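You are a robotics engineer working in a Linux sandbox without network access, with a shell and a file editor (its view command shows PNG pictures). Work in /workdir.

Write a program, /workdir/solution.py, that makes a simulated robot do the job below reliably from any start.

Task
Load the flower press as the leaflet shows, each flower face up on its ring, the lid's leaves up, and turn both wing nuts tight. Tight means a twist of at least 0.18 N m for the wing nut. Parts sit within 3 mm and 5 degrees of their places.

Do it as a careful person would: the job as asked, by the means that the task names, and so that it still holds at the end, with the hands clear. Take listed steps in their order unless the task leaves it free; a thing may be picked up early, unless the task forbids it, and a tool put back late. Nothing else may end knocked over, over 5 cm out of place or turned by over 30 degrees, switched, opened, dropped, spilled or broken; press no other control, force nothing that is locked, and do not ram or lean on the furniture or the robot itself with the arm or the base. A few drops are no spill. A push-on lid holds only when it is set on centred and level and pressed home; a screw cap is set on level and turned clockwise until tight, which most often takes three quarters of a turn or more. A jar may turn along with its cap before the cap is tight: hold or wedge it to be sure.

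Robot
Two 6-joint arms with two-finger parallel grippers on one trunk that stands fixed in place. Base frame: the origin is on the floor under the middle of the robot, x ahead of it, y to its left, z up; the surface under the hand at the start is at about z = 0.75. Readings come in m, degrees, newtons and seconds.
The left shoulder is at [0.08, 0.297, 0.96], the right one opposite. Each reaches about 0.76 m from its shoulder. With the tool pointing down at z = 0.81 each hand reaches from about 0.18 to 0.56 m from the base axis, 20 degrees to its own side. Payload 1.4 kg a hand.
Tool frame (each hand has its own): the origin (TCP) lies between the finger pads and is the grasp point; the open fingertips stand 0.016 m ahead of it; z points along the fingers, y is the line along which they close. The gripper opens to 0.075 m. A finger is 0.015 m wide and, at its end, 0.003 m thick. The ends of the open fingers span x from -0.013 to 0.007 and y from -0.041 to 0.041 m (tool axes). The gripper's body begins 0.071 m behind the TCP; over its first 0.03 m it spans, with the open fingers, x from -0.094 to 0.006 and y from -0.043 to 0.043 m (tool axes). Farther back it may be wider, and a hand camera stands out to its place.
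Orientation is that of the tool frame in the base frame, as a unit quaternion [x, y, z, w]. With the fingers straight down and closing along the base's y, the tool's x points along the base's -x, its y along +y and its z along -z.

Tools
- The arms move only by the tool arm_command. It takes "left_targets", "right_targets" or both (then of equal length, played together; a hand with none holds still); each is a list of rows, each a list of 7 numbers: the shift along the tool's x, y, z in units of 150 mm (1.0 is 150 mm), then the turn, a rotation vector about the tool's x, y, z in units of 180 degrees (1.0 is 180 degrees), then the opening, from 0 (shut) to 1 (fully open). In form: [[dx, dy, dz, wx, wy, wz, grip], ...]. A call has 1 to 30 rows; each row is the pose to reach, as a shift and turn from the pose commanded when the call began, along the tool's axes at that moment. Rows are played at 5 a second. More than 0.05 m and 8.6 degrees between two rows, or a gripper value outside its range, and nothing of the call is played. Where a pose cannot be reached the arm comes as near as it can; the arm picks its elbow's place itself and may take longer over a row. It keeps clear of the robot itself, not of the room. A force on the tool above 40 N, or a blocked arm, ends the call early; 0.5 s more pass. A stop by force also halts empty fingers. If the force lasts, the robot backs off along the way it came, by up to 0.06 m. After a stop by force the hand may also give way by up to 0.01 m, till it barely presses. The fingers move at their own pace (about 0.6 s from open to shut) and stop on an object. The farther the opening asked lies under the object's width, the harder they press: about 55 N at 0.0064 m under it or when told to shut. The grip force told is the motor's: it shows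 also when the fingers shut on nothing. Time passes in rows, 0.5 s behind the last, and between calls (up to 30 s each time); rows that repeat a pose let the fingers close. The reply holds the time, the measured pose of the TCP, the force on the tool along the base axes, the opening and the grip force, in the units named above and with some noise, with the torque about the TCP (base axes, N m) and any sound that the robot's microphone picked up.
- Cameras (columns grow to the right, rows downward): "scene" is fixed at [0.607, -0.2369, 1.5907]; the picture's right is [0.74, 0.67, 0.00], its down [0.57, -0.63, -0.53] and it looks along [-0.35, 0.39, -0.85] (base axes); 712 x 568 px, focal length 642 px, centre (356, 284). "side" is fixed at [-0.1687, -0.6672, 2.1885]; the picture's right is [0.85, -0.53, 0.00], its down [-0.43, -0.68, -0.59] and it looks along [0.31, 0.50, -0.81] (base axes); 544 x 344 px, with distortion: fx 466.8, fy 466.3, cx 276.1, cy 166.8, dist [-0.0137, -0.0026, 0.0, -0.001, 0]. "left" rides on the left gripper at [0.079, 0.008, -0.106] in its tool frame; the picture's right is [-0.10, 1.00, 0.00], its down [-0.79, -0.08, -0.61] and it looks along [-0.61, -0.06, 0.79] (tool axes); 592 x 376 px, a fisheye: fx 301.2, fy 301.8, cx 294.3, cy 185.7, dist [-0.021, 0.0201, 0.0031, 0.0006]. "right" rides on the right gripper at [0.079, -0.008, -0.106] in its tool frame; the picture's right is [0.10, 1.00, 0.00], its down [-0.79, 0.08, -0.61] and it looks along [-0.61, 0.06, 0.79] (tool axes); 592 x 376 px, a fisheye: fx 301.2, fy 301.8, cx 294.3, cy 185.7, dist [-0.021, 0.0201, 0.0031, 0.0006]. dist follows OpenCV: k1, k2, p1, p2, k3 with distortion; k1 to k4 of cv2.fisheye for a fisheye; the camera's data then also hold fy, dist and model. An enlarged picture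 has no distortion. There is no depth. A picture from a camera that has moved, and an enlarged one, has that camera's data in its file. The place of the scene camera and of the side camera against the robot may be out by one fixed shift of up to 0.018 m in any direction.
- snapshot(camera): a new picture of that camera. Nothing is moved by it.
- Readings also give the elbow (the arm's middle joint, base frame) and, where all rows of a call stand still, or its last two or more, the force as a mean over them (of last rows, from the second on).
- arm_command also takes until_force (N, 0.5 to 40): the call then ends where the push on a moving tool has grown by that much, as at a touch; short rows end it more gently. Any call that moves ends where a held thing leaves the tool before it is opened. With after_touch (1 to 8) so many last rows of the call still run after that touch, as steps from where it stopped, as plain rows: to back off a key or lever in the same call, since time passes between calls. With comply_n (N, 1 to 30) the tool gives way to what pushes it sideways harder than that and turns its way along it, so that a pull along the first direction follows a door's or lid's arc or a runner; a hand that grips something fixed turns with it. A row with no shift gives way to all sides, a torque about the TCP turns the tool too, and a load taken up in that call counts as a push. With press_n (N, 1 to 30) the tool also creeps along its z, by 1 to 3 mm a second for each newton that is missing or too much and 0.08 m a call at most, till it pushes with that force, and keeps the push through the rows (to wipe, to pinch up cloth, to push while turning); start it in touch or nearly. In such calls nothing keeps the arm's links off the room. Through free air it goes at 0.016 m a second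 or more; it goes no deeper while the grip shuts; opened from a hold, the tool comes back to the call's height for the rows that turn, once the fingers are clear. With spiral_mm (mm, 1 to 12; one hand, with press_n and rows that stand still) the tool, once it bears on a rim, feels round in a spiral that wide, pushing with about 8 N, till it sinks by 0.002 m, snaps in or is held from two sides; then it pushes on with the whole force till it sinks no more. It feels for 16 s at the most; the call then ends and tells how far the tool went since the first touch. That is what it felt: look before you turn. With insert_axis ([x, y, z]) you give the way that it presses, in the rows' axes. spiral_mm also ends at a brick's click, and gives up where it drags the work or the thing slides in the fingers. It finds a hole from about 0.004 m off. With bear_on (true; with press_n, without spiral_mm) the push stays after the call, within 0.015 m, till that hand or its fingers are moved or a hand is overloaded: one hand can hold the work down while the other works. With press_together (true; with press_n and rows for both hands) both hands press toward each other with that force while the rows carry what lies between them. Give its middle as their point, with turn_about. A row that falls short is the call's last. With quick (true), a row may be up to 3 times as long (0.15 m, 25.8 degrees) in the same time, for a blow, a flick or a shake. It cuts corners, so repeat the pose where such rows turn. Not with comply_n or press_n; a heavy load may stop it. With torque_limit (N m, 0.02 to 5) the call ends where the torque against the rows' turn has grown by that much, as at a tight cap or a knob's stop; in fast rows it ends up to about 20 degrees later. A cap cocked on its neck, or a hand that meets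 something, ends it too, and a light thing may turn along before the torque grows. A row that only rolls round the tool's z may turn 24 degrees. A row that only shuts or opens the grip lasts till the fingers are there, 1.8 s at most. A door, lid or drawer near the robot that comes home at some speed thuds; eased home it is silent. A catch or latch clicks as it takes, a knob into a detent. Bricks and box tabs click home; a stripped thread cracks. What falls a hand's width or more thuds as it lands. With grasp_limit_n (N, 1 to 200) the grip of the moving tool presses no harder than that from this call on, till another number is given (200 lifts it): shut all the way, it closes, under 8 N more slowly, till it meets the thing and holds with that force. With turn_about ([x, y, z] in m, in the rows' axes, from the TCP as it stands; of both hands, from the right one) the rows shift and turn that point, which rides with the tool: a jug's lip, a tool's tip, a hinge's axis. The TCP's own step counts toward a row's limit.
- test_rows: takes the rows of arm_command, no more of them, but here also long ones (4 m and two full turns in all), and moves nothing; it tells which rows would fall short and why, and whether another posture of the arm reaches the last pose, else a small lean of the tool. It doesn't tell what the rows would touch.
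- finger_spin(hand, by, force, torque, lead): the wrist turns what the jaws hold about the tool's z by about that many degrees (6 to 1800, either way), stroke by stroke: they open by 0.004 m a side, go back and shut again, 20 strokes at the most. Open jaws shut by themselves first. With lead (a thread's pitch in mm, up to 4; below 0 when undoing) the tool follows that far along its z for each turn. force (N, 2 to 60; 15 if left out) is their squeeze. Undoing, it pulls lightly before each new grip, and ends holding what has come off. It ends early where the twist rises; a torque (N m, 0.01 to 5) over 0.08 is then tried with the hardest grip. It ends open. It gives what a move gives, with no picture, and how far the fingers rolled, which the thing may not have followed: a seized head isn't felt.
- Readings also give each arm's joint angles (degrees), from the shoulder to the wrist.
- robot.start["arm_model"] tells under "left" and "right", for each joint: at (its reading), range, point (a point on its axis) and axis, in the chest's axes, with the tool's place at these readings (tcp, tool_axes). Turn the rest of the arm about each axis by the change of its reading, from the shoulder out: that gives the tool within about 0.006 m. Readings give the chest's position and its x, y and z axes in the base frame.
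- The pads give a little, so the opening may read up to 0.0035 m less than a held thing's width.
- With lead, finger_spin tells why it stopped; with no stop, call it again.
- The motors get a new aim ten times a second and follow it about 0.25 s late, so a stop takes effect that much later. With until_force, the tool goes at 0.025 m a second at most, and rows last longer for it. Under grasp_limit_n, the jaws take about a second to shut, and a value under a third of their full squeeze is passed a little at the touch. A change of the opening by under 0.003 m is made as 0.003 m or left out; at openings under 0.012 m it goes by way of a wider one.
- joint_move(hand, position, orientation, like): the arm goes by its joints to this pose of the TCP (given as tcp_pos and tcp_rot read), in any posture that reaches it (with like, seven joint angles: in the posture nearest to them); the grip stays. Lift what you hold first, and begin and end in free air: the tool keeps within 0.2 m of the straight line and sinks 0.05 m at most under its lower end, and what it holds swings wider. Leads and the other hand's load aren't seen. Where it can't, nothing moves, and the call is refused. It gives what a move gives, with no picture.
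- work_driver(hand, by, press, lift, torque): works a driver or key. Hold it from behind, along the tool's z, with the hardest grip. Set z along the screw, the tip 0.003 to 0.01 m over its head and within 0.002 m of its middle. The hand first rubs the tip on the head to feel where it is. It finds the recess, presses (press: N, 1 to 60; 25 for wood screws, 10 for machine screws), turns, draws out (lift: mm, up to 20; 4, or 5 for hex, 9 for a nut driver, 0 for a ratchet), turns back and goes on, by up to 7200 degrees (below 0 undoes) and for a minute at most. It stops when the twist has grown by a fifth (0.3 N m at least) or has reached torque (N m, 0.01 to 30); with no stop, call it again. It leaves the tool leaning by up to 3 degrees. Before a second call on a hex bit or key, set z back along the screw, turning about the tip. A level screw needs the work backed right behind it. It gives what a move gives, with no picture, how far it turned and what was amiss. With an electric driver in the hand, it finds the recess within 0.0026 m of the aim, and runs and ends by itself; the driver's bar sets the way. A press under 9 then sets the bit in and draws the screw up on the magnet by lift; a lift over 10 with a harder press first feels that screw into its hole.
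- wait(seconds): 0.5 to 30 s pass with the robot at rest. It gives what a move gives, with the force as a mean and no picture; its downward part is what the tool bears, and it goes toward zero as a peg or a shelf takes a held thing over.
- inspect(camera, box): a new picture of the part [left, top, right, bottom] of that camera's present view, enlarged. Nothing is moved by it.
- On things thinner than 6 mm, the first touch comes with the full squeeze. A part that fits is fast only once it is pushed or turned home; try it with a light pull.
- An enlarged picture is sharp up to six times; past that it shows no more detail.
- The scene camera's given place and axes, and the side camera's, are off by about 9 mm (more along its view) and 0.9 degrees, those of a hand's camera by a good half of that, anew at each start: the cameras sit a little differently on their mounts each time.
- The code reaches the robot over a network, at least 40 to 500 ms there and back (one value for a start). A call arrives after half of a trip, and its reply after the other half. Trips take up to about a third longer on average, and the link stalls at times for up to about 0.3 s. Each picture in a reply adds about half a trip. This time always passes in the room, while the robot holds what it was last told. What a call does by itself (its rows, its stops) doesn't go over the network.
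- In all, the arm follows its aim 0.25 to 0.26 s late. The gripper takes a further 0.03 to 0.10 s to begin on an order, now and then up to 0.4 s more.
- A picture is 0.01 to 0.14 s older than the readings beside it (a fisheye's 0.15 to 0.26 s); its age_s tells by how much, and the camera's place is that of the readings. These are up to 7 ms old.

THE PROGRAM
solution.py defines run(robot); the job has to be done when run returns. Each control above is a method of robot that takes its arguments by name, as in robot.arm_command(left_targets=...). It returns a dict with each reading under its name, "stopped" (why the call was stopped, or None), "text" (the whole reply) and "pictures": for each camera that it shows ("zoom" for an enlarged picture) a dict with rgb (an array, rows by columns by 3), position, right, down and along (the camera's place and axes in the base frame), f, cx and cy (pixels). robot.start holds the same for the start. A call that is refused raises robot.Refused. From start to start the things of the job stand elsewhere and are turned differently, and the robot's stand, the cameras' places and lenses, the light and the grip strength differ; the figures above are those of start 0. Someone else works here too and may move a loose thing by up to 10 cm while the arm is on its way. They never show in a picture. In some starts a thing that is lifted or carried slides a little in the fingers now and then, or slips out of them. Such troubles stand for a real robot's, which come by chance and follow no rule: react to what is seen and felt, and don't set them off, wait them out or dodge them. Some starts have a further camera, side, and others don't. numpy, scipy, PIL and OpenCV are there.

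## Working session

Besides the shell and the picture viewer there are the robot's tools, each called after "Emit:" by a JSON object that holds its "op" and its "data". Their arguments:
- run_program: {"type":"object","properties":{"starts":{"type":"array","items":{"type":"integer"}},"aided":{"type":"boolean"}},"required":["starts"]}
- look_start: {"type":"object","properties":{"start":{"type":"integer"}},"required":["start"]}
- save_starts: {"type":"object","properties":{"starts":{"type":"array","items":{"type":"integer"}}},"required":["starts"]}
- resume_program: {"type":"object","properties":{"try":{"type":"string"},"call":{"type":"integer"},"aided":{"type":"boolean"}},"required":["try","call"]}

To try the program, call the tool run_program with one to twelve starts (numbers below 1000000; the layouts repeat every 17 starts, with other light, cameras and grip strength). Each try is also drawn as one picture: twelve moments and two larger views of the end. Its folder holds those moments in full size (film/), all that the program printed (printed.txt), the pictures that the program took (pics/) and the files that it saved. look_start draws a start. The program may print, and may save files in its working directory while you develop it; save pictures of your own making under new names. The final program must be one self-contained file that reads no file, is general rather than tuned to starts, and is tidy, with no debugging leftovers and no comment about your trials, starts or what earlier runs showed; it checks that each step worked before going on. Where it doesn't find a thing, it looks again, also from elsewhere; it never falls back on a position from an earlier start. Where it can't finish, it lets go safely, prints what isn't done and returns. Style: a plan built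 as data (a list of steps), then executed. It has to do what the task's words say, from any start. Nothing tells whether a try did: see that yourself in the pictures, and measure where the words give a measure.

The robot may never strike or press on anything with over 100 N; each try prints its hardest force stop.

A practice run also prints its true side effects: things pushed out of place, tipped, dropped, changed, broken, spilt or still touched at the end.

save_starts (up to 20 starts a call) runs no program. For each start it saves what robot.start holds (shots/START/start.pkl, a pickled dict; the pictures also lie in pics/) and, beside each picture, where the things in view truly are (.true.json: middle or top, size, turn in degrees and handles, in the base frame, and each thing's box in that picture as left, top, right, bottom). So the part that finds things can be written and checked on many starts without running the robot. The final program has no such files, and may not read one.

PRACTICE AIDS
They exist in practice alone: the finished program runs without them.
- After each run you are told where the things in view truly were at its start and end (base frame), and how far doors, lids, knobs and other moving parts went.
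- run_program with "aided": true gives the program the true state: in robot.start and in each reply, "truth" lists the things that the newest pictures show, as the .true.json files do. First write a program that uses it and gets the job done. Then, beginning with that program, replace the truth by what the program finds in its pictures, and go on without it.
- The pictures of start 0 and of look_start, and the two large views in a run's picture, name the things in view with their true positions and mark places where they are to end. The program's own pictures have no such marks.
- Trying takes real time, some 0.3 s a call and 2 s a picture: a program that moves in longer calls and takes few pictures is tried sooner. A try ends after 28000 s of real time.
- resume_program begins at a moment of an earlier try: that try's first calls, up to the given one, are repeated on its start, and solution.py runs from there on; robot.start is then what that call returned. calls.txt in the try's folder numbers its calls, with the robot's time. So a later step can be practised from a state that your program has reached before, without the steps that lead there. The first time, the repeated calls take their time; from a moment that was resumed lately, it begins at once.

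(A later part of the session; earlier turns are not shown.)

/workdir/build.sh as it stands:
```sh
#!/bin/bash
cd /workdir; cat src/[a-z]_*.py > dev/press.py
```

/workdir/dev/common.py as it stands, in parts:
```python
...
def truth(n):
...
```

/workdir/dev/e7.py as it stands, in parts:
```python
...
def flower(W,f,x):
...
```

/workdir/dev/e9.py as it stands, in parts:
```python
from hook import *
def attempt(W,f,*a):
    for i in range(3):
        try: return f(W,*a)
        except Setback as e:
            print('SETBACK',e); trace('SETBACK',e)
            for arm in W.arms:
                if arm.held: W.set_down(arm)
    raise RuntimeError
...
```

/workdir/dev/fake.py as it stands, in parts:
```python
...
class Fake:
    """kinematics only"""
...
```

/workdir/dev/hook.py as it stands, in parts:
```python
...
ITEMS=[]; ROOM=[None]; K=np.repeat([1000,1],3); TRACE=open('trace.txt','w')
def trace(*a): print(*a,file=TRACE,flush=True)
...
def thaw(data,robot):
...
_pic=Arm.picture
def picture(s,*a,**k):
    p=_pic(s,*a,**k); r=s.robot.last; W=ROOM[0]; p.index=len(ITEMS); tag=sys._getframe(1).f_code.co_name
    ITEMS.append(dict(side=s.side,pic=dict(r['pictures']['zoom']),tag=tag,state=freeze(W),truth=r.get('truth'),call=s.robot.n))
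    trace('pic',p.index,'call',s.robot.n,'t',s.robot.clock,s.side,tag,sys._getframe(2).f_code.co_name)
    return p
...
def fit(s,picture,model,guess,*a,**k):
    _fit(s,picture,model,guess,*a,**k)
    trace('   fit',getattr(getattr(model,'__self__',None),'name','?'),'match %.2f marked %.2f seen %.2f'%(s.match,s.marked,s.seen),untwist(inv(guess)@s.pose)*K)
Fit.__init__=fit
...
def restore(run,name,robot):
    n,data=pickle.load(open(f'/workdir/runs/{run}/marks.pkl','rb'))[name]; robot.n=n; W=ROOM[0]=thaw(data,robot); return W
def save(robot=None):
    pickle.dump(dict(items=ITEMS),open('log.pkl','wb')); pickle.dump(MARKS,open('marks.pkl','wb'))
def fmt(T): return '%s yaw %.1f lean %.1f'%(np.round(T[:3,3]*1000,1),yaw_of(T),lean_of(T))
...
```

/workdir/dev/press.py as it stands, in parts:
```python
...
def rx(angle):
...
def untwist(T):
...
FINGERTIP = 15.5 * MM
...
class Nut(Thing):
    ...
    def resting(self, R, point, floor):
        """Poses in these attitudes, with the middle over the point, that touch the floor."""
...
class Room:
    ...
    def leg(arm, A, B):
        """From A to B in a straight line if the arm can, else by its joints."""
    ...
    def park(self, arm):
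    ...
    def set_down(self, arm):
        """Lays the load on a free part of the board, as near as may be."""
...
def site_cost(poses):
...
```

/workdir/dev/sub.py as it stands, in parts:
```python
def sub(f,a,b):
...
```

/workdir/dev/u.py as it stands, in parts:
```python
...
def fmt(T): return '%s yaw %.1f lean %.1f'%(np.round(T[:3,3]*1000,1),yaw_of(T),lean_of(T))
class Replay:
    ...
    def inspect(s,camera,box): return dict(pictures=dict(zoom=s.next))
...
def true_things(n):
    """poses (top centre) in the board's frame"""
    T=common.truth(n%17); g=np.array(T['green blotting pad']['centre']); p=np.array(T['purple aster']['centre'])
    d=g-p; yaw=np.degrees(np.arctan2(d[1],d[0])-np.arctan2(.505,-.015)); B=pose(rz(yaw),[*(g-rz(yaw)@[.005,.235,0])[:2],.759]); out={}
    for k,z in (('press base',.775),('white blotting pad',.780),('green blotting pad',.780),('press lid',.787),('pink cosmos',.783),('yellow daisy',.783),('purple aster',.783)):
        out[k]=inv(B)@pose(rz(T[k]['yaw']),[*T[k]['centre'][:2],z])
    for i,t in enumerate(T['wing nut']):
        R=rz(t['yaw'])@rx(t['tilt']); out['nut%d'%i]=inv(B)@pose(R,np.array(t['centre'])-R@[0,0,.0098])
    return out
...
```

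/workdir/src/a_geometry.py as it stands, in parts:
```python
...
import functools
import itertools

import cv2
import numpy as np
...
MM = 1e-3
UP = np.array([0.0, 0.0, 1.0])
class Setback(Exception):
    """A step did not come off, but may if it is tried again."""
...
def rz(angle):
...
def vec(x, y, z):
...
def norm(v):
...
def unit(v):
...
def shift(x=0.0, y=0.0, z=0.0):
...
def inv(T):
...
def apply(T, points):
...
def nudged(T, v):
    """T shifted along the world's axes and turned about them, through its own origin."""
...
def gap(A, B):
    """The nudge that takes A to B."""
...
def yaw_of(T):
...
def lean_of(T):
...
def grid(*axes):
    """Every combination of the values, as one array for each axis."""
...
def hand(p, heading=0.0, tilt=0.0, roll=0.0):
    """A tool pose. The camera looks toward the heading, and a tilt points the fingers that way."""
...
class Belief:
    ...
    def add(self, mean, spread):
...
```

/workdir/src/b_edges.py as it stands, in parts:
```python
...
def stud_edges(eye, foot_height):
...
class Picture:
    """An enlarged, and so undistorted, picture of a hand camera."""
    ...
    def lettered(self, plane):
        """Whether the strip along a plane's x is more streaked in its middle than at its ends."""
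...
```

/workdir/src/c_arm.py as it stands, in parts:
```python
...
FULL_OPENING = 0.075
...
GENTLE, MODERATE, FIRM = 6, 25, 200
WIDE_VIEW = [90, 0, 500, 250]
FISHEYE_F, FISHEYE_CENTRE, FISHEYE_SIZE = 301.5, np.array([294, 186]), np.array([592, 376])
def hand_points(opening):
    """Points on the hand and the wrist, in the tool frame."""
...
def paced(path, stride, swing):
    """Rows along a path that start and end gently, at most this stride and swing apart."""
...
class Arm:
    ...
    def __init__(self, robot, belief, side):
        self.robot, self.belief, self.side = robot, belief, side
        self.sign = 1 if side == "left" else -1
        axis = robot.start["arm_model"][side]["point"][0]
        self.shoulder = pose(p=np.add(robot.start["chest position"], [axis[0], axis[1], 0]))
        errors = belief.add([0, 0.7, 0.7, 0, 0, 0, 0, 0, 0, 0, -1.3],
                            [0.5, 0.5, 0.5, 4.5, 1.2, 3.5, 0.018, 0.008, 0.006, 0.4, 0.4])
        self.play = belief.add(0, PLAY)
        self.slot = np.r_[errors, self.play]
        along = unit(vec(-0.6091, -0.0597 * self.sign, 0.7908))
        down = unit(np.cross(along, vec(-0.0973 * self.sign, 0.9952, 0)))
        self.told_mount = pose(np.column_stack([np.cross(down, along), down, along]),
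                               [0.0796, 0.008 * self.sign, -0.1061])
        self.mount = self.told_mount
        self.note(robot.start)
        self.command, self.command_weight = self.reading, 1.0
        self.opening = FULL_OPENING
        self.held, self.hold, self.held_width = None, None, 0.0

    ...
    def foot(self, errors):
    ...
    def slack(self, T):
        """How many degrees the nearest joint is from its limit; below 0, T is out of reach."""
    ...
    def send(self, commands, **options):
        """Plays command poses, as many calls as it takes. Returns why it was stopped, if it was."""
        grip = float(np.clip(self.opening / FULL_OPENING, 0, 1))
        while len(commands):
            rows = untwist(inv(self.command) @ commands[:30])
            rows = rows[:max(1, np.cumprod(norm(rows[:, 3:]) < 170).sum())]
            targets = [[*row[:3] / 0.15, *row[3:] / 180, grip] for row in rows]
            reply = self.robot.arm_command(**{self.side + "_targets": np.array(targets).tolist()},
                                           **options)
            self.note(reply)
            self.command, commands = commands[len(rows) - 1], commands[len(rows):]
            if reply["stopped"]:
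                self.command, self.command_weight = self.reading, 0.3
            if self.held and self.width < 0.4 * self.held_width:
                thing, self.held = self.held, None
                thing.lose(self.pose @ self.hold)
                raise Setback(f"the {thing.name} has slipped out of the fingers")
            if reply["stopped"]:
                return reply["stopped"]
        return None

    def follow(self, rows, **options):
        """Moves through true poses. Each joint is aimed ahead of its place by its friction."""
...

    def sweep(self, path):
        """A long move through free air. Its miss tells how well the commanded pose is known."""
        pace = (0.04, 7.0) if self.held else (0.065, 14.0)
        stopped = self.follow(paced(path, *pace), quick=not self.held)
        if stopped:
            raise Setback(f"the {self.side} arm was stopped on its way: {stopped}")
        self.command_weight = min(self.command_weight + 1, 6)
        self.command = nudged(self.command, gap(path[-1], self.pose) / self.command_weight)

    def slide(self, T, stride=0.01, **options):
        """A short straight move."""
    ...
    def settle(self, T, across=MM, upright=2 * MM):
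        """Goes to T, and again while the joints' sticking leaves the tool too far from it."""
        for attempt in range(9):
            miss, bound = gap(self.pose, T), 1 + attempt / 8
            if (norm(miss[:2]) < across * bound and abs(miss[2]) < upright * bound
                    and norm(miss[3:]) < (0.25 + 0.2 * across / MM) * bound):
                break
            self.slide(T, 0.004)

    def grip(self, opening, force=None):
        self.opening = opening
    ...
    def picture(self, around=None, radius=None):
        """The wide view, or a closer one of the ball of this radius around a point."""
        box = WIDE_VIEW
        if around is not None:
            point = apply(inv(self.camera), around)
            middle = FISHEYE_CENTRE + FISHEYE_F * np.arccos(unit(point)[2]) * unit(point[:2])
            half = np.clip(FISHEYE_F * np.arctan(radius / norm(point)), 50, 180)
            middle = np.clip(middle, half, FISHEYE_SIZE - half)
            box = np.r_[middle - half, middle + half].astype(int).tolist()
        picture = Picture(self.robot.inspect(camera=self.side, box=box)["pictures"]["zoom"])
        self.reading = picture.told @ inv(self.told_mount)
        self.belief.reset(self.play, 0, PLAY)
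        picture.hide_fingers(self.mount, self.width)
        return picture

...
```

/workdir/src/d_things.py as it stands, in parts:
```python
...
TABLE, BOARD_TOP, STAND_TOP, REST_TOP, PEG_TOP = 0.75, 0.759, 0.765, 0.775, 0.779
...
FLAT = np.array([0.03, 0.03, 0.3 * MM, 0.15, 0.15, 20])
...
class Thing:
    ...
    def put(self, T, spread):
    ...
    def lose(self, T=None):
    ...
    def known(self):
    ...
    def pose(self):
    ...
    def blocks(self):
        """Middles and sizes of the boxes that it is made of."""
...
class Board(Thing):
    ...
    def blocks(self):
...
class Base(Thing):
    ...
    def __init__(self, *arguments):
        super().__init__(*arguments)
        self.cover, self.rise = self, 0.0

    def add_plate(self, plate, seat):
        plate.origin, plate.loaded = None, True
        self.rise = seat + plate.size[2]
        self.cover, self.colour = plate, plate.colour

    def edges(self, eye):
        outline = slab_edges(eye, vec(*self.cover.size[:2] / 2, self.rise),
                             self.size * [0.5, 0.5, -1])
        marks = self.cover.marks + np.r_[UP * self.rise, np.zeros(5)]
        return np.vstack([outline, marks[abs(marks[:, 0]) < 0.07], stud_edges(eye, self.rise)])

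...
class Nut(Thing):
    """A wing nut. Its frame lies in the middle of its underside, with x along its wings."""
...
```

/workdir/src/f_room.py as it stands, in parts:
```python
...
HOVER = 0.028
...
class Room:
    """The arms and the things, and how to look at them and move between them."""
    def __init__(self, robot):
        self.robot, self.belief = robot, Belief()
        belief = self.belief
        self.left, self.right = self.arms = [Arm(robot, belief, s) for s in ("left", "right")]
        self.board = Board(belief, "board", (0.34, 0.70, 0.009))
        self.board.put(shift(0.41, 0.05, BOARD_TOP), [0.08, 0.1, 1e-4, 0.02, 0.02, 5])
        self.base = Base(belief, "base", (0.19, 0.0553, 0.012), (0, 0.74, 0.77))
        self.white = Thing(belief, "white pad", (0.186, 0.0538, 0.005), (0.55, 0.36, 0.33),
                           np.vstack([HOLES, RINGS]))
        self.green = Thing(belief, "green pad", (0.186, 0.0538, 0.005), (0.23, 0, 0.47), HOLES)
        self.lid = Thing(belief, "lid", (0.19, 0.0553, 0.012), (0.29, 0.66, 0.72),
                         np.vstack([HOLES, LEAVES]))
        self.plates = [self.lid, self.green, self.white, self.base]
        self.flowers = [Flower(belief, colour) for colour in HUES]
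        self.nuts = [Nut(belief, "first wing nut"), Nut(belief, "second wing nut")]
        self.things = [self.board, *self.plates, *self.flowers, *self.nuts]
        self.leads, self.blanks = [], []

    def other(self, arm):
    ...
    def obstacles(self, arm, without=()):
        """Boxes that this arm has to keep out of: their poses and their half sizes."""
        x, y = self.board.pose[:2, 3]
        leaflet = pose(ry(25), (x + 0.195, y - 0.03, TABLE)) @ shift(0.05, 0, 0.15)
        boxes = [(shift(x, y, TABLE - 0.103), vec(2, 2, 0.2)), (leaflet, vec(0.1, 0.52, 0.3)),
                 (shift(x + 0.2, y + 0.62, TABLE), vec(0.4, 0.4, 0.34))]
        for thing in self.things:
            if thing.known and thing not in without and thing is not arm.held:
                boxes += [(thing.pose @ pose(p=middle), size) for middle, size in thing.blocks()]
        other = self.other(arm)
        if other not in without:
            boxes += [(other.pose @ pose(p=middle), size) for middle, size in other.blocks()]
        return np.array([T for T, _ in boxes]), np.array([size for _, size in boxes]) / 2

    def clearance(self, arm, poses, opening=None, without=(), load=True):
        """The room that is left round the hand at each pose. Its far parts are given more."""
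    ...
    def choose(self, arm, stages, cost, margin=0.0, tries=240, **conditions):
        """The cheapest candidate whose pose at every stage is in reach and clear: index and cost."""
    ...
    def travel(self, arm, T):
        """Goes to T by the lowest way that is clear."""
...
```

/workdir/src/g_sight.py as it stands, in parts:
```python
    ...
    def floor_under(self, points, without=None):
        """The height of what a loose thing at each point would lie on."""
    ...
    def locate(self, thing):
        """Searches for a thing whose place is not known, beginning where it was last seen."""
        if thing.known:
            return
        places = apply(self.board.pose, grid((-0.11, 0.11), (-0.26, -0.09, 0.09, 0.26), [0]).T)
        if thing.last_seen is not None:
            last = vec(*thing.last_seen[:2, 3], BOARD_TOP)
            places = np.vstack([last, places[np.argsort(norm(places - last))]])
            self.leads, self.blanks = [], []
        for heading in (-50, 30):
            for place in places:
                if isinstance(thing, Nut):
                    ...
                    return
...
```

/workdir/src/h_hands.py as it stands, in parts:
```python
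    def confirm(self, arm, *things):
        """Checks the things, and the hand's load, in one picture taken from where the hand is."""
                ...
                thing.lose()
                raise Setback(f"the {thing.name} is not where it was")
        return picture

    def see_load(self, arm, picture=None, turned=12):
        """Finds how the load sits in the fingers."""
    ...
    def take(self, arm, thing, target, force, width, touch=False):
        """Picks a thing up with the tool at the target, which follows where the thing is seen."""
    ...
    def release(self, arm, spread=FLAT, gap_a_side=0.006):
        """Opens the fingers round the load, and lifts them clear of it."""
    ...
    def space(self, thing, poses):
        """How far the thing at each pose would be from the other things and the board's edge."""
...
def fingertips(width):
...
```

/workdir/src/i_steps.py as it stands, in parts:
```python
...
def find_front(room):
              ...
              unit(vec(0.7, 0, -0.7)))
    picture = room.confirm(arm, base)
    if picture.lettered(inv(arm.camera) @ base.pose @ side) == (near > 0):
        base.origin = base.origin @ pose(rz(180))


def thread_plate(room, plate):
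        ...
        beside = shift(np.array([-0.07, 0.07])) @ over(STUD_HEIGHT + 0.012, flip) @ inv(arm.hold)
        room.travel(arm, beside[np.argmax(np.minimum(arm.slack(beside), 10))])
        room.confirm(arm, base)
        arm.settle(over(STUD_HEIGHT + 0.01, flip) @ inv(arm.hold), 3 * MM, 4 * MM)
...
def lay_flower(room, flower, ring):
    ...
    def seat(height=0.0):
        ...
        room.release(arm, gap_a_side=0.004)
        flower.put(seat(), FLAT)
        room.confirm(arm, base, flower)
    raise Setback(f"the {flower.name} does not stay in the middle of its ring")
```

```bash
cd /workdir/dev; cat > ed.py <<'E'
from sub import sub
S='../src/'
sub(S+'a_geometry.py','import itertools\n','import itertools\nimport time\n')
sub(S+'c_arm.py','''        self.opening = FULL_OPENING
''','''        self.opening, self.shyness, self.stirred = FULL_OPENING, 0.0, False
''')
sub(S+'c_arm.py','''            if reply["stopped"]:
                self.command, self.command_weight = self.reading, 0.3
''','''            short, self.stirred = "out of reach" in reply["text"], True
            if reply["stopped"] or short:
                self.command, self.command_weight = self.reading, 0.3
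''')
sub(S+'c_arm.py','''            if reply["stopped"]:
                return reply["stopped"]
''','''            if short:
                self.shyness = min(self.shyness + 0.01, 0.03)
                raise Setback(f"the {self.side} arm has fallen short of a pose")
            if reply["stopped"]:
                return reply["stopped"]
''')
sub(S+'c_arm.py','''    def sweep(self, path):
        """A long move through free air. Its miss tells how well the commanded pose is known."""
        pace = (0.04, 7.0) if self.held else (0.065, 14.0)
        stopped = self.follow(paced(path, *pace), quick=not self.held)
        if stopped:
            raise Setback(f"the {self.side} arm was stopped on its way: {stopped}")
        self.command_weight = min(self.command_weight + 1, 6)
        self.command = nudged(self.command, gap(path[-1], self.pose) / self.command_weight)
''','''    def learn(self, T):
        """Corrects the commanded pose, which is never told, by the miss of a free move to T."""
        self.command_weight = min(self.command_weight + 1, 8)
        self.command = nudged(self.command, gap(T, self.pose) / self.command_weight)

    def sweep(self, path):
        """A long move through free air."""
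        rows = paced(path, *((0.04, 7.0) if self.held else (0.065, 14.0)))
        stopped = self.follow(np.concatenate([rows, rows[-1:], rows[-1:]]), quick=not self.held)
        if stopped:
            raise Setback(f"the {self.side} arm was stopped on its way: {stopped}")
        self.learn(path[-1])
''')
sub(S+'c_arm.py','''            self.slide(T, 0.004)
''','''            self.slide(T, 0.004)
            self.learn(T)
''')
sub(S+'c_arm.py','''        picture = Picture(self.robot.inspect(''','''        if self.stirred:
            time.sleep(PICTURE_AGE)
        self.stirred = False
        picture = Picture(self.robot.inspect(''')
sub(S+'c_arm.py','WIDE_VIEW = [90, 0, 500, 250]','WIDE_VIEW, PICTURE_AGE = [90, 0, 500, 250], 0.3')
sub(S+'f_room.py','''                 (shift(x + 0.2, y + 0.62, TABLE), vec(0.4, 0.4, 0.34))]''','''                 (shift(x + 0.2, y + 0.62, TABLE), vec(0.4, 0.4, 0.34)),
                 (shift(z=0.7), vec(0.25, 1.0, 0.52) + 2 * arm.shyness)]''')
sub(S+'d_things.py','''        self.cover, self.rise = self, 0.0
''','''        self.cover, self.rise, self.filled = self, 0.0, set()
''')
sub(S+'d_things.py','''        self.cover, self.colour = plate, plate.colour
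''','''        self.cover, self.colour, self.filled = plate, plate.colour, set()
''')
sub(S+'d_things.py','''        return np.vstack([outline, marks[abs(marks[:, 0]) < 0.07], stud_edges(eye, self.rise)])''','''        edges = np.vstack([marks[abs(marks[:, 0]) < 0.07], stud_edges(eye, self.rise)])
        for x in self.filled:
            edges = edges[abs(edges[:, 0] - x) > 0.02]
        return np.vstack([outline, edges])''')
sub(S+'d_things.py','''        self.cover, self.rise, self.filled = self, 0.0, set()
''','''        self.cover, self.rise = self, 0.0
        self.filled = set()  # where along it a flower or a nut hides its marks
''')
sub(S+'i_steps.py','''        flower.put(seat(), FLAT)
''','''        flower.put(seat(), FLAT)
        base.filled.add(ring)
''')
sub(S+'i_steps.py','''    picture = room.confirm(arm, base)
    if picture.lettered(inv(arm.camera) @ base.pose @ side) == (near > 0):
''','''    picture = arm.picture(base.middle, 0.13)
    fit = room.fit(arm, picture, base)
    if fit.match < 0.5:
        base.lose()
        raise Setback("the base is not where it was")
    if picture.lettered(fit.pose @ side) == (near > 0):
''')
sub(S+'h_hands.py','''                raise Setback(f"the {thing.name} is not where it was")
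        return picture
''','''                raise Setback(f"the {thing.name} is not where it was")
''')
sub(S+'i_steps.py','''        room.travel(arm, beside[np.argmax(np.minimum(arm.slack(beside), 10))])
''','''        ease = np.minimum(arm.slack(beside) / 10, room.clearance(arm, beside) / 0.008)
        room.travel(arm, beside[np.argmax(np.minimum(ease, 1))])
''')
sub(S+'g_sight.py','''            self.leads, self.blanks = [], []
''','''            self.leads, self.blanks = [(1, last)], []
''')
sub(S+'g_sight.py','''            last = vec(*thing.last_seen[:2, 3], BOARD_TOP)''','''            last = vec(*apply(thing.last_seen, thing.blocks()[0][0])[:2], BOARD_TOP)''')
sub('hook.py','''    p=_pic(s,*a,**k); r=s.robot.last;''','''    r0=s.reading; p=_pic(s,*a,**k); r=s.robot.last;''')
sub('hook.py','''sys._getframe(2).f_code.co_name)''','''sys._getframe(2).f_code.co_name,'creep %.1f'%(1000*norm(gap(r0,s.reading)[:3])))''')
E
python ed.py; cat > ../src/j_nuts.py <<'E'


# ------------------------------------------------------------------------- standing the nuts up
# A pinch is the two points of a nut that the pads meet, and how far askew it may be taken.

BY_TIPS = MM * np.array([[-17, 0, 14], [17, 0, 14]]), 9.0
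BY_FACES = MM * np.array([[0, 0, 0], [0, 0, 9.2]]), 28.0
BY_SIDES = MM * np.array([[0, -6.5, 4.6], [0, 6.5, 4.6]]), 18.0
STANDING_TILTS, STANDING_LEAN = (-33, 53), 36


def pad_depth(points):
    """How far points in the tool frame lie within the outline of the pads."""
    x, z = points[..., 0], points[..., 2]
    return np.minimum(np.minimum(5.6 * MM - x, FINGERTIP - z), 0.771 * x - 0.637 * z + 14.3 * MM)


def pinches(room, nut, pinch):
    """Tool poses that pinch a nut so: poses, the nut's width in each, costs, and floor contact."""
    contacts, tolerance = apply(nut.pose, pinch[0]), pinch[1]
    headings, tilts, rolls, offsets = grid(range(0, 360, 5), (-31, -20, -10, 0, 15, 30, 40, 51),
                                           range(-15, 16, 5), MM * np.arange(-6, 7, 2))
    tools = hand(contacts.mean(0), headings, tilts, rolls)
    askew = np.degrees(np.arccos(abs(tools[:, :3, 1] @ unit(contacts[1] - contacts[0])) - 1e-9))
    near = askew < 1.5 * tolerance
    tools, askew, rolls = tools[near], askew[near], rolls[near]
    across = apply(inv(tools) @ nut.pose, nut.rims[:, :3])[..., 1]
    widths = np.ptp(across, axis=1)
    tools = (shift(z=-0.006) @ pose(p=offsets[near, None] * unit(tools[:, :3, 0] * [1, 1, 0]))
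             @ tools @ shift(y=across.min(1) + widths / 2, z=-FINGERTIP))
    ends = np.array([apply(T, np.vstack([fingertips(width + 0.02), fingertips(width + 0.008),
                                         fingertips(norm(contacts[1] - contacts[0]))]))
                     for T, width in zip(tools, widths)]).reshape(-1, 12, 3)
    lift = np.maximum(0, (room.floor_under(ends) - ends[..., 2]).max(1))
    tools = shift(z=lift) @ tools
    depth = pad_depth(apply(inv(tools), contacts)).min(1)
    cost = (askew / tolerance) ** 2 + (rolls / 12) ** 2 + np.maximum(0, 1 - depth / (4 * MM)) ** 2 * 6
    held = depth > 0.5 * MM
    return tools[held], widths[held], cost[held], lift[held] > 0


def standing_lean(holds):
    """How near to upright the hand can bring a nut that it holds like this, just over the board."""
    tilts = np.arange(STANDING_TILTS[0], STANDING_TILTS[1] + 1, 2)
    return lean_of(hand(np.zeros(3), 0, tilts)[:, None] @ holds).min(0)


def from_above(nuts):
    """The tool poses that hold upright nuts by their wing tips."""
    return nuts @ hand(UP * (0.007 + FINGERTIP), 90)


def pick_nut(room, nut, user):
    """Picks a nut up, if possible so that it can then be stood on its foot."""
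    tools, widths, cost, touch = map(np.concatenate, zip(*[
        pinches(room, nut, pinch) for pinch in (BY_TIPS, BY_FACES, BY_SIDES)]))
    lean = standing_lean(inv(tools) @ nut.pose)
    cost = cost + np.where(lean < STANDING_LEAN, lean / 30, 8)
    options = []
    for arm in room.arms:
        best, total = room.choose(arm, [tools, shift(z=HOVER) @ tools], cost + (arm is not user),
                                  -0.003, tries=1500, without=[nut, *room.arms], opening=0.048)
        options.append((total, arm, best))
    _, arm, best = min(options, key=lambda option: option[0])
    if best is None:
        raise Setback(f"neither hand can take the {nut.name}")
    room.take(arm, nut, tools[best], MODERATE, widths[best], touch[best])
    room.see_load(arm, turned=24)
    return arm


def put_nut(room, arm, user):
    """Stands the held nut where the user can take it, or else lays it down more handily."""
    nut, standing = arm.held, standing_lean(arm.hold[None])[0] < STANDING_LEAN + 4
    tilt = np.degrees(np.arcsin(-arm.pose[2, 0]))
    if standing:
        tilts = np.arange(STANDING_TILTS[0], STANDING_TILTS[1] + 1)
        tilt = tilts[lean_of(hand(np.zeros(3), 0, tilts) @ arm.hold).argmin()]
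    places = room.places(0.02)
    room_left = room.space(nut, pose(p=places))
    index, headings = grid(np.flatnonzero(room_left > 0.03), range(-180, 180, 15))
    places, room_left = places[index.astype(int)], room_left[index.astype(int)]
    tools = hand(places, headings, tilt) @ pose(p=-apply(arm.hold, Nut.MIDDLE))
    points = np.vstack([apply(arm.hold, nut.rims[:, :3]), fingertips(arm.width)])
    tools = shift(z=BOARD_TOP - apply(tools[0], points)[:, 2].min()) @ tools
    nuts = tools @ arm.hold
    if standing:
        again = [from_above(pose(rz(yaw_of(nuts) + flip), places)) for flip in (0, 180)]
    else:
        again = [hand(places, np.degrees(np.arctan2(nuts[:, 1, 2], nuts[:, 0, 2])), -31)]
    ease = np.max([np.minimum(user.slack(T), 0.3 * (apply(T, hand_points(0))[..., 0].min(-1) - 0.12) / MM)
                   for T in again], 0)
    cost = (np.maximum(0, 1 - ease / 15) ** 2 * 10 + np.maximum(0, 1 - room_left / 0.06) ** 2 * 8
            + norm(gap(arm.pose, tools) * [2, 2, 0, 0.003, 0.003, 0.003]))
    stages = [tools, shift(z=HOVER) @ tools] + (again if arm is user and not standing else [])
    best, _ = room.choose(arm, stages, cost, -0.001, tries=1500, opening=0.046, load=False)
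    if best is None:
        raise Setback(f"there is no place for the {nut.name}")
    room.travel(arm, shift(z=0.014) @ tools[best])
    arm.settle(shift(z=0.006) @ tools[best], 3 * MM, 1.5 * MM)
    arm.slide(shift(z=-0.5 * MM) @ tools[best], 0.003)
    room.release(arm)
    nut.lose()


def stand_nut(room, nut, user):
    """Brings a nut to stand on its foot, within reach of the arm that is to use it."""
    for _ in range(5):
        room.locate(nut)
        tools = from_above(nut.pose @ pose(rz([0, 180])))
        if lean_of(nut.pose) < 5:
            best, _ = room.choose(user, [tools, shift(z=HOVER) @ tools], np.zeros(2),
                                  without=[nut, *room.arms], opening=0.048)
            if best is not None:
                return tools[best]
        put_nut(room, pick_nut(room, nut, user), user)
    raise Setback(f"the {nut.name} does not come to stand")
E
cd ..; ./build.sh; cd dev; cat > t14.py <<'E'
from u import *
import time,fake,press
# dry run of the nut planners on true layouts
for n in range(17):
    W=Room(fake.Fake(n)); T=common.truth(n); TT=true_things(n)
    g=np.array(T['green blotting pad']['centre']); p=np.array(T['purple aster']['centre']); d=g-p; yaw=np.degrees(np.arctan2(d[1],d[0])-np.arctan2(.505,-.015)); B=pose(rz(yaw),[*(g-rz(yaw)@[.005,.235,0])[:2],.759])
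    W.board.put(B,FLAT)
    for i in (0,1): W.nuts[i].put(B@TT['nut%d'%i],FLAT)
    print(n,'board',B[:2,3],[(fmt(x.pose),TT['nut%d'%i][:2,3].round(3).tolist()) for i,x in enumerate(W.nuts)])
E
python t14.py
```

```text
0 board [0.37 0.14] [('[457.6  50.4 767.7] yaw 68.0 lean 112.0', [0.087, -0.085]), ('[504.4 195.6 767.7] yaw -67.0 lean 112.0', [0.131, 0.061])]
1 board [ 0.48 -0.04] [('[609.9  20.  767.7] yaw -103.0 lean 112.0', [0.13, 0.06]), ('[ 473.6 -191.4  767.7] yaw 135.0 lean 112.0', [-0.004, -0.153])]
2 board [0.41 0.09] [('[586.9 199.3 758.7] yaw 88.0 lean 112.0', [0.176, 0.101]), ('[429.6  95.2 767.7] yaw 165.0 lean 112.0', [0.017, -0.0])]
3 board [ 0.35 -0.04] [('[448.6 -25.8 767.7] yaw 165.0 lean 112.0', [0.096, 0.011]), ('[ 450.4 -235.   767.7] yaw -9.0 lean 112.0', [0.081, -0.198])]
4 board [0.47 0.06] [('[ 341.7 -169.3  767.7] yaw -73.0 lean 112.0', [-0.129, -0.224]), ('[ 546.3 -136.   767.7] yaw -152.0 lean 112.0', [0.076, -0.194])]
5 board [0.46 0.13] [('[470.1 232.9 767.7] yaw 78.0 lean 112.0', [0.017, 0.098]), ('[324.1 165.5 767.7] yaw 60.0 lean 112.0', [-0.131, 0.035])]
6 board [ 0.37 -0.06] [('[ 275.1 -118.3  767.7] yaw -51.0 lean 112.0', [-0.094, -0.063]), ('[ 507.7 -126.5  767.7] yaw 127.0 lean 112.0', [0.139, -0.072])]
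7 board [0.46 0.04] [('[629.4 131.1 769. ] yaw 125.0 lean 136.0', [0.164, 0.091]), ('[413.2 141.6 767.7] yaw -145.0 lean 112.0', [-0.052, 0.102])]
8 board [0.47 0.11] [('[ 326.9 -101.5  767.7] yaw 93.0 lean 112.0', [-0.138, -0.212]), ('[294.3  47.5 764.7] yaw -119.0 lean 133.0', [-0.174, -0.064])]
9 board [0.37 0.11] [('[533.6 -73.4 769. ] yaw 159.0 lean 136.0', [0.166, -0.179]), ('[278.  193.8 767.7] yaw 154.0 lean 112.0', [-0.09, 0.088])]
10 board [0.47 0.07] [('[ 569.9 -268.   768.9] yaw -20.0 lean 120.0', [0.098, -0.336]), ('[ 347.8 -148.1  767.7] yaw -132.0 lean 112.0', [-0.122, -0.211])]
11 board [0.42 0.02] [('[591.8  42.6 767.3] yaw 94.0 lean 148.0', [0.173, 0.021]), ('[ 519.7 -190.   767.7] yaw 152.0 lean 112.0', [0.094, -0.21])]
12 board [0.41 0.08] [('[239.4  20.2 765.3] yaw -41.0 lean 123.0', [-0.173, -0.049]), ('[596.2  15.7 757. ] yaw -7.0 lean 90.0', [0.182, -0.081])]
13 board [ 0.41 -0.02] [('[201.9  74.1 759.3] yaw 60.0 lean 123.0', [-0.212, 0.09]), ('[313.9 -32.4 767.7] yaw 86.0 lean 112.0', [-0.1, -0.016])]
14 board [0.47 0.01] [('[ 424.6 -128.9  767.7] yaw -170.0 lean 112.0', [-0.052, -0.136]), ('[609.2  28.3 767.7] yaw 148.0 lean 112.0', [0.137, 0.017])]
15 board [0.45 0.11] [('[ 591.6 -233.   766.6] yaw 13.0 lean 141.0', [0.116, -0.353]), ('[433.2  86.7 767.7] yaw 32.0 lean 112.0', [-0.018, -0.022])]
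16 board [0.35 0.06] [('[493.1  92.8 767.7] yaw -91.0 lean 112.0', [0.148, 0.018]), ('[232.  -74.9 767.7] yaw -96.0 lean 112.0', [-0.128, -0.124])]Traceback (most recent call last):
  File "/workdir/dev/ed.py", line 92, in <module>
    sub('hook.py','''    p=_pic(s,*a,**k); r=s.robot.last;''','''    r0=s.reading; p=_pic(s,*a,**k); r=s.robot.last;''')
    ~~~^^^^^^^^^^^^^^^^^^^^^^^^^^^^^^^^^^^^^^^^^^^^^^^^^^^^^^^^^^^^^^^^^^^^^^^^^^^^^^^^^^^^^^^^^^^^^^^^^^^^^^^^^^^^^^^^^
  File "/workdir/dev/sub.py", line 2, in sub
    f='/workdir/src/'+f; s=open(f).read(); assert s.count(a)==1,(f,a,s.count(a)); open(f,'w').write(s.replace(a,b,1))
                           ~~~~^^^
FileNotFoundError: [Errno 2] No such file or directory: '/workdir/src/hook.py'
```

```bash
cd /workdir/dev; python - <<'E'
s=open('hook.py').read()
s=s.replace('''    p=_pic(s,*a,**k); r=s.robot.last;''','''    r0=s.reading; p=_pic(s,*a,**k); r=s.robot.last;''').replace('''sys._getframe(2).f_code.co_name)''','''sys._getframe(2).f_code.co_name,'creep %.1f'%(1000*norm(gap(r0,s.reading)[:3])))''')
s=s.replace("W=ROOM[0]=thaw(data,robot); return W","""W=ROOM[0]=thaw(data,robot)
    for a in W.arms: a.__dict__.setdefault('shyness',0); a.__dict__.setdefault('stirred',False)
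    W.base.__dict__.setdefault('filled',set()); return W""")
s=s.replace("trace('   fit',getattr","if not isinstance(getattr(model,'__self__',None),Nut): pass\n    if 0: trace('   fit',getattr")
s+='''
_rfit=Room.fit; _mn=Room.match_nut
def rfit(s,arm,picture,thing,*a,**k):
    f=_rfit(s,arm,picture,thing,*a,**k); trace('   fit',thing.name,'match %.2f marked %.2f seen %.2f'%(f.match,f.marked,f.seen),untwist(inv(inv(arm.camera)@thing.pose)@f.pose)*K); return f
def mn(s,picture,nut,groups,reach):
    f,sc=_mn(s,picture,nut,groups,reach); g=groups[0][0]; trace('   nut score %.2f match %.2f seen %.2f'%(sc,f.match,f.seen),untwist(inv(g[len(g)//2])@f.pose)*K if len(groups)==1 else ''); picture.nutfit=f.pose
    if hasattr(picture,'index'): ITEMS[picture.index]['nutfit']=f.pose
    return f,sc
Room.fit=rfit; Room.match_nut=mn
_sl=Room.see_load
def sl(s,arm,*a,**k):
    h=arm.hold; _sl(s,arm,*a,**k); trace('   load',arm.held.name,'w %.1f'%(arm.width*1000),untwist(inv(h)@arm.hold)*K)
Room.see_load=sl
def attempt(W,f,*a):
    for i in range(3):
        try: return f(W,*a)
        except Setback as e:
            print('SETBACK',e,'call',W.robot.n); trace('SETBACK',e)
            for arm in W.arms:
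                if arm.held: W.set_down(arm)
    raise RuntimeError
'''
open('hook.py','w').write(s)
s=open('e9.py').read(); i=s.index('def attempt'); j=s.index('def run'); open('e9.py','w').write(s[:i]+s[j:])
E
cat > t14.py <<'E'
from u import *
import time,fake,press
def setup(n):
    W=Room(fake.Fake(n)); T=common.truth(n); TT=true_things(n)
    g=np.array(T['green blotting pad']['centre']); p=np.array(T['purple aster']['centre']); d=g-p; yaw=np.degrees(np.arctan2(d[1],d[0])-np.arctan2(.505,-.015)); B=pose(rz(yaw),[*(g-rz(yaw)@[.005,.235,0])[:2],.759])
    W.board.put(B,FLAT)
    for i in (0,1): W.nuts[i].put(B@TT['nut%d'%i],FLAT)
    W.base.put(pose(rz(90),(.34,0,.775)),FLAT); W.base.rise=.026
    for a in W.arms: W.park(a)
    return W
def describe(T):
    h=np.degrees(np.arctan2(-T[1,0],-T[0,0])); return 'h %.0f t %.0f r %.0f %s'%(h,np.degrees(np.arcsin(-T[2,0])),np.degrees(np.arcsin(T[2,1])),(T[:3,3]*1000).round())
def take(s,arm,thing,target,force,width,touch=False):
    print('   take',arm.side,describe(target),'w %.0f'%(width*1000),touch,'lean',standing_lean((inv(target)@thing.pose)[None]).round(),end=' '); arm.follow(paced(W.leg(arm,arm.pose,target),.02,5)); arm.held,arm.hold=thing,inv(target)@thing.pose; arm.width=width; thing.lose()
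def travel(s,arm,T): print('-> put',describe(T),fmt(T@arm.hold),end=' '); raise StopIteration
for n in range(17):
  for i in (0,1):
    W=setup(n); nut=W.nuts[i]; user=W.left if nut.pose[1,3]>W.nuts[1-i].pose[1,3] else W.right
    W.take=lambda *a:take(W,*a); W.see_load=lambda *a,**k:0; W.travel=lambda *a:travel(W,*a)
    print(n,i,user.side[0],end=''); t0=time.time()
    try: put_nut(W,pick_nut(W,nut,user),user)
    except StopIteration: print('%.1fs'%(time.time()-t0))
    except Setback as e: print('  !!',e)
E
python t14.py
```

```text
0 0 r   take right h 155 t -10 r 0 [471.  45. 775.] w 34 True lean [89.]   !! there is no place for the first wing nut
0 1 l   take left h 20 t 51 r 0 [485. 188. 773.] w 34 True lean [28.] -> put h 60 t -33 r 0 [447. 163. 798.] [444.5 160.2 776.4] yaw -29.7 lean 28.2 0.8s
1 0 l   take left h -15 t 51 r 0 [589.  25. 773.] w 34 True lean [28.] -> put h 60 t -33 r 0 [453. -12. 798.] [451.3 -14.6 776.4] yaw -29.8 lean 28.1 1.1s
1 1 r   take right h 45 t -0 r 0 [ 480. -185.  774.] w 34 True lean [59.]   !! there is no place for the second wing nut
2 0 l   take left h -0 t 40 r 0 [594. 199. 766.] w 34 True lean [99.]   !! there is no place for the first wing nut
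2 1 r   take left h 75 t -31 r 0 [434. 110. 775.] w 34 True lean [28.] -> put h -0 t 53 r 0 [434.  -4. 792.] [440.   -4.4 776.4] yaw 90.0 lean 28.0 0.9s
3 0 l   take left h 75 t -31 r 0 [453. -11. 775.] w 34 True lean [28.] -> put h 15 t 53 r 0 [430.  -0. 792.] [435.5   1.6 776.4] yaw 105.0 lean 28.0 0.8s
3 1 r   take right h -100 t -31 r 0 [ 448. -250.  775.] w 34 True lean [28.] -> put h -60 t 53 r 0 [ 352. -196.  792.] [ 354.5 -201.   776.4] yaw 30.1 lean 28.0 0.7s
4 0 r   take right h 15 t -0 r 0 [ 327. -174.  774.] w 34 True lean [79.]   !! there is no place for the first wing nut
4 1 l   take right h 120 t -31 r 0 [ 539. -123.  775.] w 34 True lean [28.] -> put h 75 t 53 r 0 [495.   7. 792.] [495.8  13.1 776.4] yaw 164.8 lean 28.1 0.7s
5 0 l   take left h -10 t -0 r 0 [483. 230. 774.] w 34 True lean [59.]   !! there is no place for the first wing nut
5 1 r   take left h -25 t -31 r 0 [337. 158. 775.] w 34 True lean [28.] -> put h -30 t 53 r 0 [439.  59. 792.] [444.8  56.7 776.4] yaw 59.5 lean 28.4 0.7s
6 0 l   take left h 40 t -0 r 0 [ 263. -128.  774.] w 34 True lean [79.]   !! there is no place for the first wing nut
6 1 r   take right h -55 t 15 r 0 [ 513. -120.  776.] w 21 True lean [103.]   !! there is no place for the second wing nut
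7 0 r   take left h -45 t 40 r -8 [632. 140. 774.] w 21 True lean [103.] -> put h 30 t 40 r 0 [450. -64. 792.] [458.5 -66.8 786.1] yaw -153.5 lean 128.4 0.4s
7 1 l   take left h -50 t 51 r 0 [401. 158. 773.] w 34 True lean [28.] -> put h -105 t -33 r 0 [473. 132. 798.] [473.  135.8 776.4] yaw 164.5 lean 28.4 1.0s
8 0 r   take right h -85 t -0 r -5 [ 337. -103.  776.] w 21 True lean [99.]   !! there is no place for the first wing nut
8 1 l   take left h -120 t -0 r 15 [284.  51. 770.] w 21 True lean [106.]   !! there is no place for the second wing nut
9 0 r   take right h 150 t -31 r 9 [535. -63. 774.] w 23 True lean [84.]   !! there is no place for the first wing nut
9 1 l   take left h -115 t -0 r 0 [284. 206. 774.] w 34 True lean [79.]   !! there is no place for the second wing nut
10 0 r   take right h -115 t -31 r -4 [ 565. -284.  774.] w 34 True lean [36.] -> put h -60 t 53 r 0 [494. -85. 794.] [495.1 -88.8 777.2] yaw 34.5 lean 35.9 0.7s
10 1 l   take left h -135 t -0 r 5 [ 342. -140.  776.] w 21 True lean [98.]   !! there is no place for the second wing nut
11 0 l   take left h 5 t 40 r 0 [593.  43. 766.] w 34 True lean [135.]   !! there is no place for the first wing nut
11 1 r   take right h 60 t -0 r 0 [ 525. -180.  774.] w 34 True lean [59.]   !! there is no place for the second wing nut
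12 0 l   take left h -40 t -10 r 10 [232.  14. 773.] w 21 True lean [100.]   !! there is no place for the first wing nut
12 1 r   take right h -5 t 40 r 0 [589.   7. 766.] w 20 True lean [88.]   !! there is no place for the second wing nut
13 0 l   take left h 60 t -10 r 0 [207.  70. 766.] w 21 True lean [104.]   !! there is no place for the first wing nut
13 1 r  !! neither hand can take the second wing nut
14 0 r   take left h -85 t 51 r 0 [ 422. -108.  773.] w 34 True lean [28.] -> put h 60 t -33 r 0 [448. -26. 798.] [445.3 -28.5 776.4] yaw -29.5 lean 28.4 0.8s
14 1 l   take left h -30 t 40 r 0 [608.  38. 775.] w 21 True lean [98.]   !! there is no place for the second wing nut
15 0 r   take right h 110 t -10 r 0 [ 594. -243.  766.] w 34 True lean [118.]   !! there is no place for the first wing nut
15 1 l   take right h -60 t -31 r 0 [441.  74. 775.] w 34 True lean [28.] -> put h -30 t 53 r 0 [435.  55. 792.] [440.1  51.7 776.4] yaw 60.2 lean 28.1 0.7s
16 0 l   take left h -90 t -0 r 0 [485.  97. 775.] w 21 False lean [104.]   !! there is no place for the first wing nut
16 1 r   take right h -5 t -10 r 0 [218. -73. 775.] w 34 True lean [89.]   !! there is no place for the second wing nut
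```

```bash
cd /workdir/dev; cat > ed.py <<'E'
s=open('../src/j_nuts.py').read()
i=s.index('def standing_lean'); j=s.index('def from_above')
s=s[:i]+'''def off_rest(nuts, standing):
    """By how many degrees nuts at these poses are off standing, or off lying on their side."""
    rests = rx([0] if standing else [Nut.LYING, -Nut.LYING])[:, 2]
    return np.degrees(np.arccos(np.clip(nuts[..., 2, :3] @ rests.T, -1, 1))).min(-1)


def standing_lean(holds):
    """How near to upright the hand can bring nuts that it holds like this, just over the board."""
    return off_rest(hand(np.zeros(3), 0, TILTS)[:, None] @ holds, True).min(0)


'''+s[j:]
s=s.replace("STANDING_TILTS, STANDING_LEAN = (-33, 53), 36","TILTS, STANDING_LEAN = np.linspace(-33, 53, 18), 36")
s=s.replace("(-31, -20, -10, 0, 15, 30, 40, 51)","(-31, -25, -15, 0, 15, 30, 38, 45, 51)")
i=s.index('def put_nut'); j=s.index('def stand_nut')
s=s[:i]+'''def put_nut(room, arm, user):
    """Stands the held nut where the user can take it, or else lays it down more handily."""
    nut, standing = arm.held, standing_lean(arm.hold[None])[0] < STANDING_LEAN + 4
    attitudes = hand(np.zeros(3), 0, *grid(TILTS, (-10, -5, 0, 5, 10)))
    off = off_rest(attitudes @ arm.hold, standing) + 20 * abs(attitudes[:, 2, 1])
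    attitudes, off = attitudes[np.argsort(off)[:4]], np.sort(off)[:4]
    attitudes = attitudes @ pose(p=-apply(arm.hold, Nut.MIDDLE))
    points = np.vstack([apply(arm.hold, nut.rims[:, :3]), fingertips(arm.width)])
    attitudes = shift(z=-apply(attitudes, points)[..., 2].min(1)) @ attitudes
    places = room.places(0.02)
    space = room.space(nut, pose(p=places))
    place, heading, attitude = np.int32(grid(np.flatnonzero(space > 0.025), range(0, 360, 15), range(4)))
    tools = pose(rz(heading), places[place]) @ attitudes[attitude]
    cost = (off[attitude] / 4 + 8 * np.maximum(0, 1 - space[place] / 0.06) ** 2
            + norm(gap(arm.pose, tools) * [2, 2, 0, 0.003, 0.003, 0.003]))
    nuts = tools @ arm.hold
    if standing:
        agains = [from_above(pose(rz(yaw_of(nuts) + flip), places[place])) for flip in (0, 180)]
    else:
        wings = np.degrees(np.arctan2(nuts[:, 1, 2], nuts[:, 0, 2]))
        agains = [hand(places[place] + 0.016 * UP, wings + flip, tilt) for flip, tilt in ((0, -31), (180, 50))]
    best, cheapest = None, np.inf
    for again in agains:
        ease = np.maximum(0, 1 - user.slack(again) / 12)
        index, total = room.choose(arm, [tools, shift(z=HOVER) @ tools], cost + 10 * ease ** 2, -0.001,
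                                   also=(user, again), tries=1200, without=room.arms, opening=0.046)
        if total < cheapest:
            best, cheapest = index, total
    if best is None:
        raise Setback(f"there is no place for the {nut.name}")
    room.travel(arm, shift(z=0.014) @ tools[best])
    arm.settle(shift(z=0.006) @ tools[best], 3 * MM, 1.5 * MM)
    arm.slide(shift(z=-0.5 * MM) @ tools[best], 0.003)
    room.release(arm)
    nut.lose()


'''+s[j:]
s=s.replace('''        ease = np.maximum(0, 1 - user.slack(again) / 12)
        index, total = room.choose(arm, [tools, shift(z=HOVER) @ tools], cost + 10 * ease ** 2, -0.001,
                                   also=(user, again), tries=1200, without=room.arms, opening=0.046)
''','''        crowding = np.maximum(0, 0.012 - room.clearance(user, shift(z=0.012) @ again[::4], 0.05, room.arms))
        index, total = room.choose(
            arm, [tools, shift(z=HOVER) @ tools],
            cost + 10 * np.maximum(0, 1 - user.slack(again) / 12) ** 2 + 1000 * crowding.repeat(4),
            -0.001, tries=1200, without=room.arms, opening=0.046)
''')
open('../src/j_nuts.py','w').write(s)
E
python ed.py; ../build.sh; cat >> t14.py <<'E'
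E
python - <<'E'
s=open('/workdir/dev/t14.py').read()
s=s.replace("W.base.put(pose(rz(90),(.34,0,.775)),FLAT); W.base.rise=.026","""places=W.places(.01)+UP*.016; sites=np.concatenate([pose(rz(y),places) for y in (-100,-90,-80)]); sites=sites[site_cost(sites)<8]
    W.base.put(sites[(site_cost(sites) + (np.maximum(0, 0.04 - W.space(W.base, sites)) / 0.012) ** 2).argmin()],FLAT); W.base.rise=.026""")
s=s[:s.index('def travel')]+'''def travel(s,arm,T):
    N=T@arm.hold; print('-> put',describe(T),'lean %.0f'%lean_of(N),end=' '); nut=arm.held; arm.held=None; m=apply(N,Nut.MIDDLE)
    nut.put(min((nut.resting(rz(yaw_of(N))@rx(t),m,BOARD_TOP) for t in (0,112,-112)),key=lambda X:norm(gap(X,N)[3:])),FLAT); raise StopIteration
import sys
for n in eval(sys.argv[1]):
  for i in (0,1):
    W=setup(n); nut=W.nuts[i]; user=W.left if nut.pose[1,3]>W.nuts[1-i].pose[1,3] else W.right
    W.take=lambda *a:take(W,*a); W.see_load=lambda *a,**k:0; W.travel=lambda *a:travel(W,*a)
    print(n,i,user.side[0],'base',W.base.pose[:2,3],end=''); t0=time.time()
    for k in range(3):
        try: stand_nut(W,nut,user); print('ok'); break
        except StopIteration: print('%.1fs'%(time.time()-t0),end='\\n                ')
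        except Setback as e: print('  !!',e); break
'''
s=s.replace("print('   take',arm.side,describe(target),'w %.0f'%(width*1000),touch,'lean',standing_lean((inv(target)@thing.pose)[None]).round(),end=' ')","print(' take',arm.side[0],describe(target),'w %.0f'%(width*1000),end=' ')")
open('/workdir/dev/t14.py','w').write(s)
E
timeout 500 python t14.py "range(0,17,4)"
```

```text
0 0 r base [0.28 0.04] take r h 155 t -0 r 0 [470.  46. 774.] w 34 -> put h 120 t 2 r 0 [443.  12. 789.] lean 114 5.2s
                 take r h -55 t -31 r 0 [444.  11. 775.] w 34 -> put h -45 t 53 r 0 [452.   3. 792.] lean 28 10.8s
                ok
0 1 l base [0.28 0.04] take l h 25 t 51 r 0 [485. 187. 773.] w 34 -> put h 60 t -33 r 0 [447. 163. 798.] lean 28 3.5s
                ok
4 0 r base [0.35 0.01] take r h 15 t 45 r 0 [ 323. -175.  774.] w 34 -> put h -60 t -33 r 0 [461.  30. 798.] lean 34 5.6s
                ok
4 1 l base [0.35 0.01] take r h 120 t -31 r 0 [ 539. -123.  775.] w 34 -> put h 75 t 53 r 0 [495. -13. 792.] lean 28 5.1s
                ok
8 0 r base [0.4  0.05] take r h -5 t -31 r 0 [ 342. -101.  775.] w 34 -> put h 105 t 53 r 0 [518. -65. 792.] lean 29 5.3s
                ok
8 1 l base [0.4  0.05] take l h -25 t -0 r 0 [282.  54. 766.] w 34 -> put h 15 t -23 r 0 [359. 209. 790.] lean 110 5.1s
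                 take l h 10 t 45 r 0 [352. 208. 774.] w 34 -> put h -135 t -33 r 0 [357. 205. 798.] lean 34 10.3s
                ok
12 0 l base [ 0.37 -0.01] take l h -45 t -15 r 10 [232.  13. 773.] w 22 -> put h -45 t -13 r 0 [371. 160. 791.] lean 113 6.0s
                 take l h 50 t 51 r 0 [364. 151. 773.] w 34 -> put h 15 t -33 r 0 [340. 159. 798.] lean 28 10.7s
                ok
12 1 r base [ 0.37 -0.01] take r h -5 t 45 r 0 [588.   7. 765.] w 20 -> put h -30 t 43 r 7 [513.  73. 790.] lean 97 4.7s
                 take r h 65 t 51 r 0 [514.  60. 773.] w 34 -> put h 135 t -33 r 0 [523. -43. 798.] lean 28 10.2s
                ok
16 0 l base [0.36 0.04] take l h -90 t 15 r 0 [485.  95. 776.] w 21 -> put h -105 t 13 r 0 [453. 132. 790.] lean 112 4.0s
                 take l h -15 t 51 r 0 [440. 134. 773.] w 34 -> put h 75 t -33 r 0 [457.  99. 798.] lean 28 8.1s
                ok
16 1 r base [0.36 0.04] take r h -5 t -15 r 0 [219. -74. 776.] w 34 -> put h -75 t -13 r 0 [ 253. -105.  789.] lean 114 3.8s
                 take r h 105 t -31 r 0 [ 252. -104.  775.] w 34 -> put h 105 t 53 r 0 [275. -98. 792.] lean 28 8.0s
                ok
```

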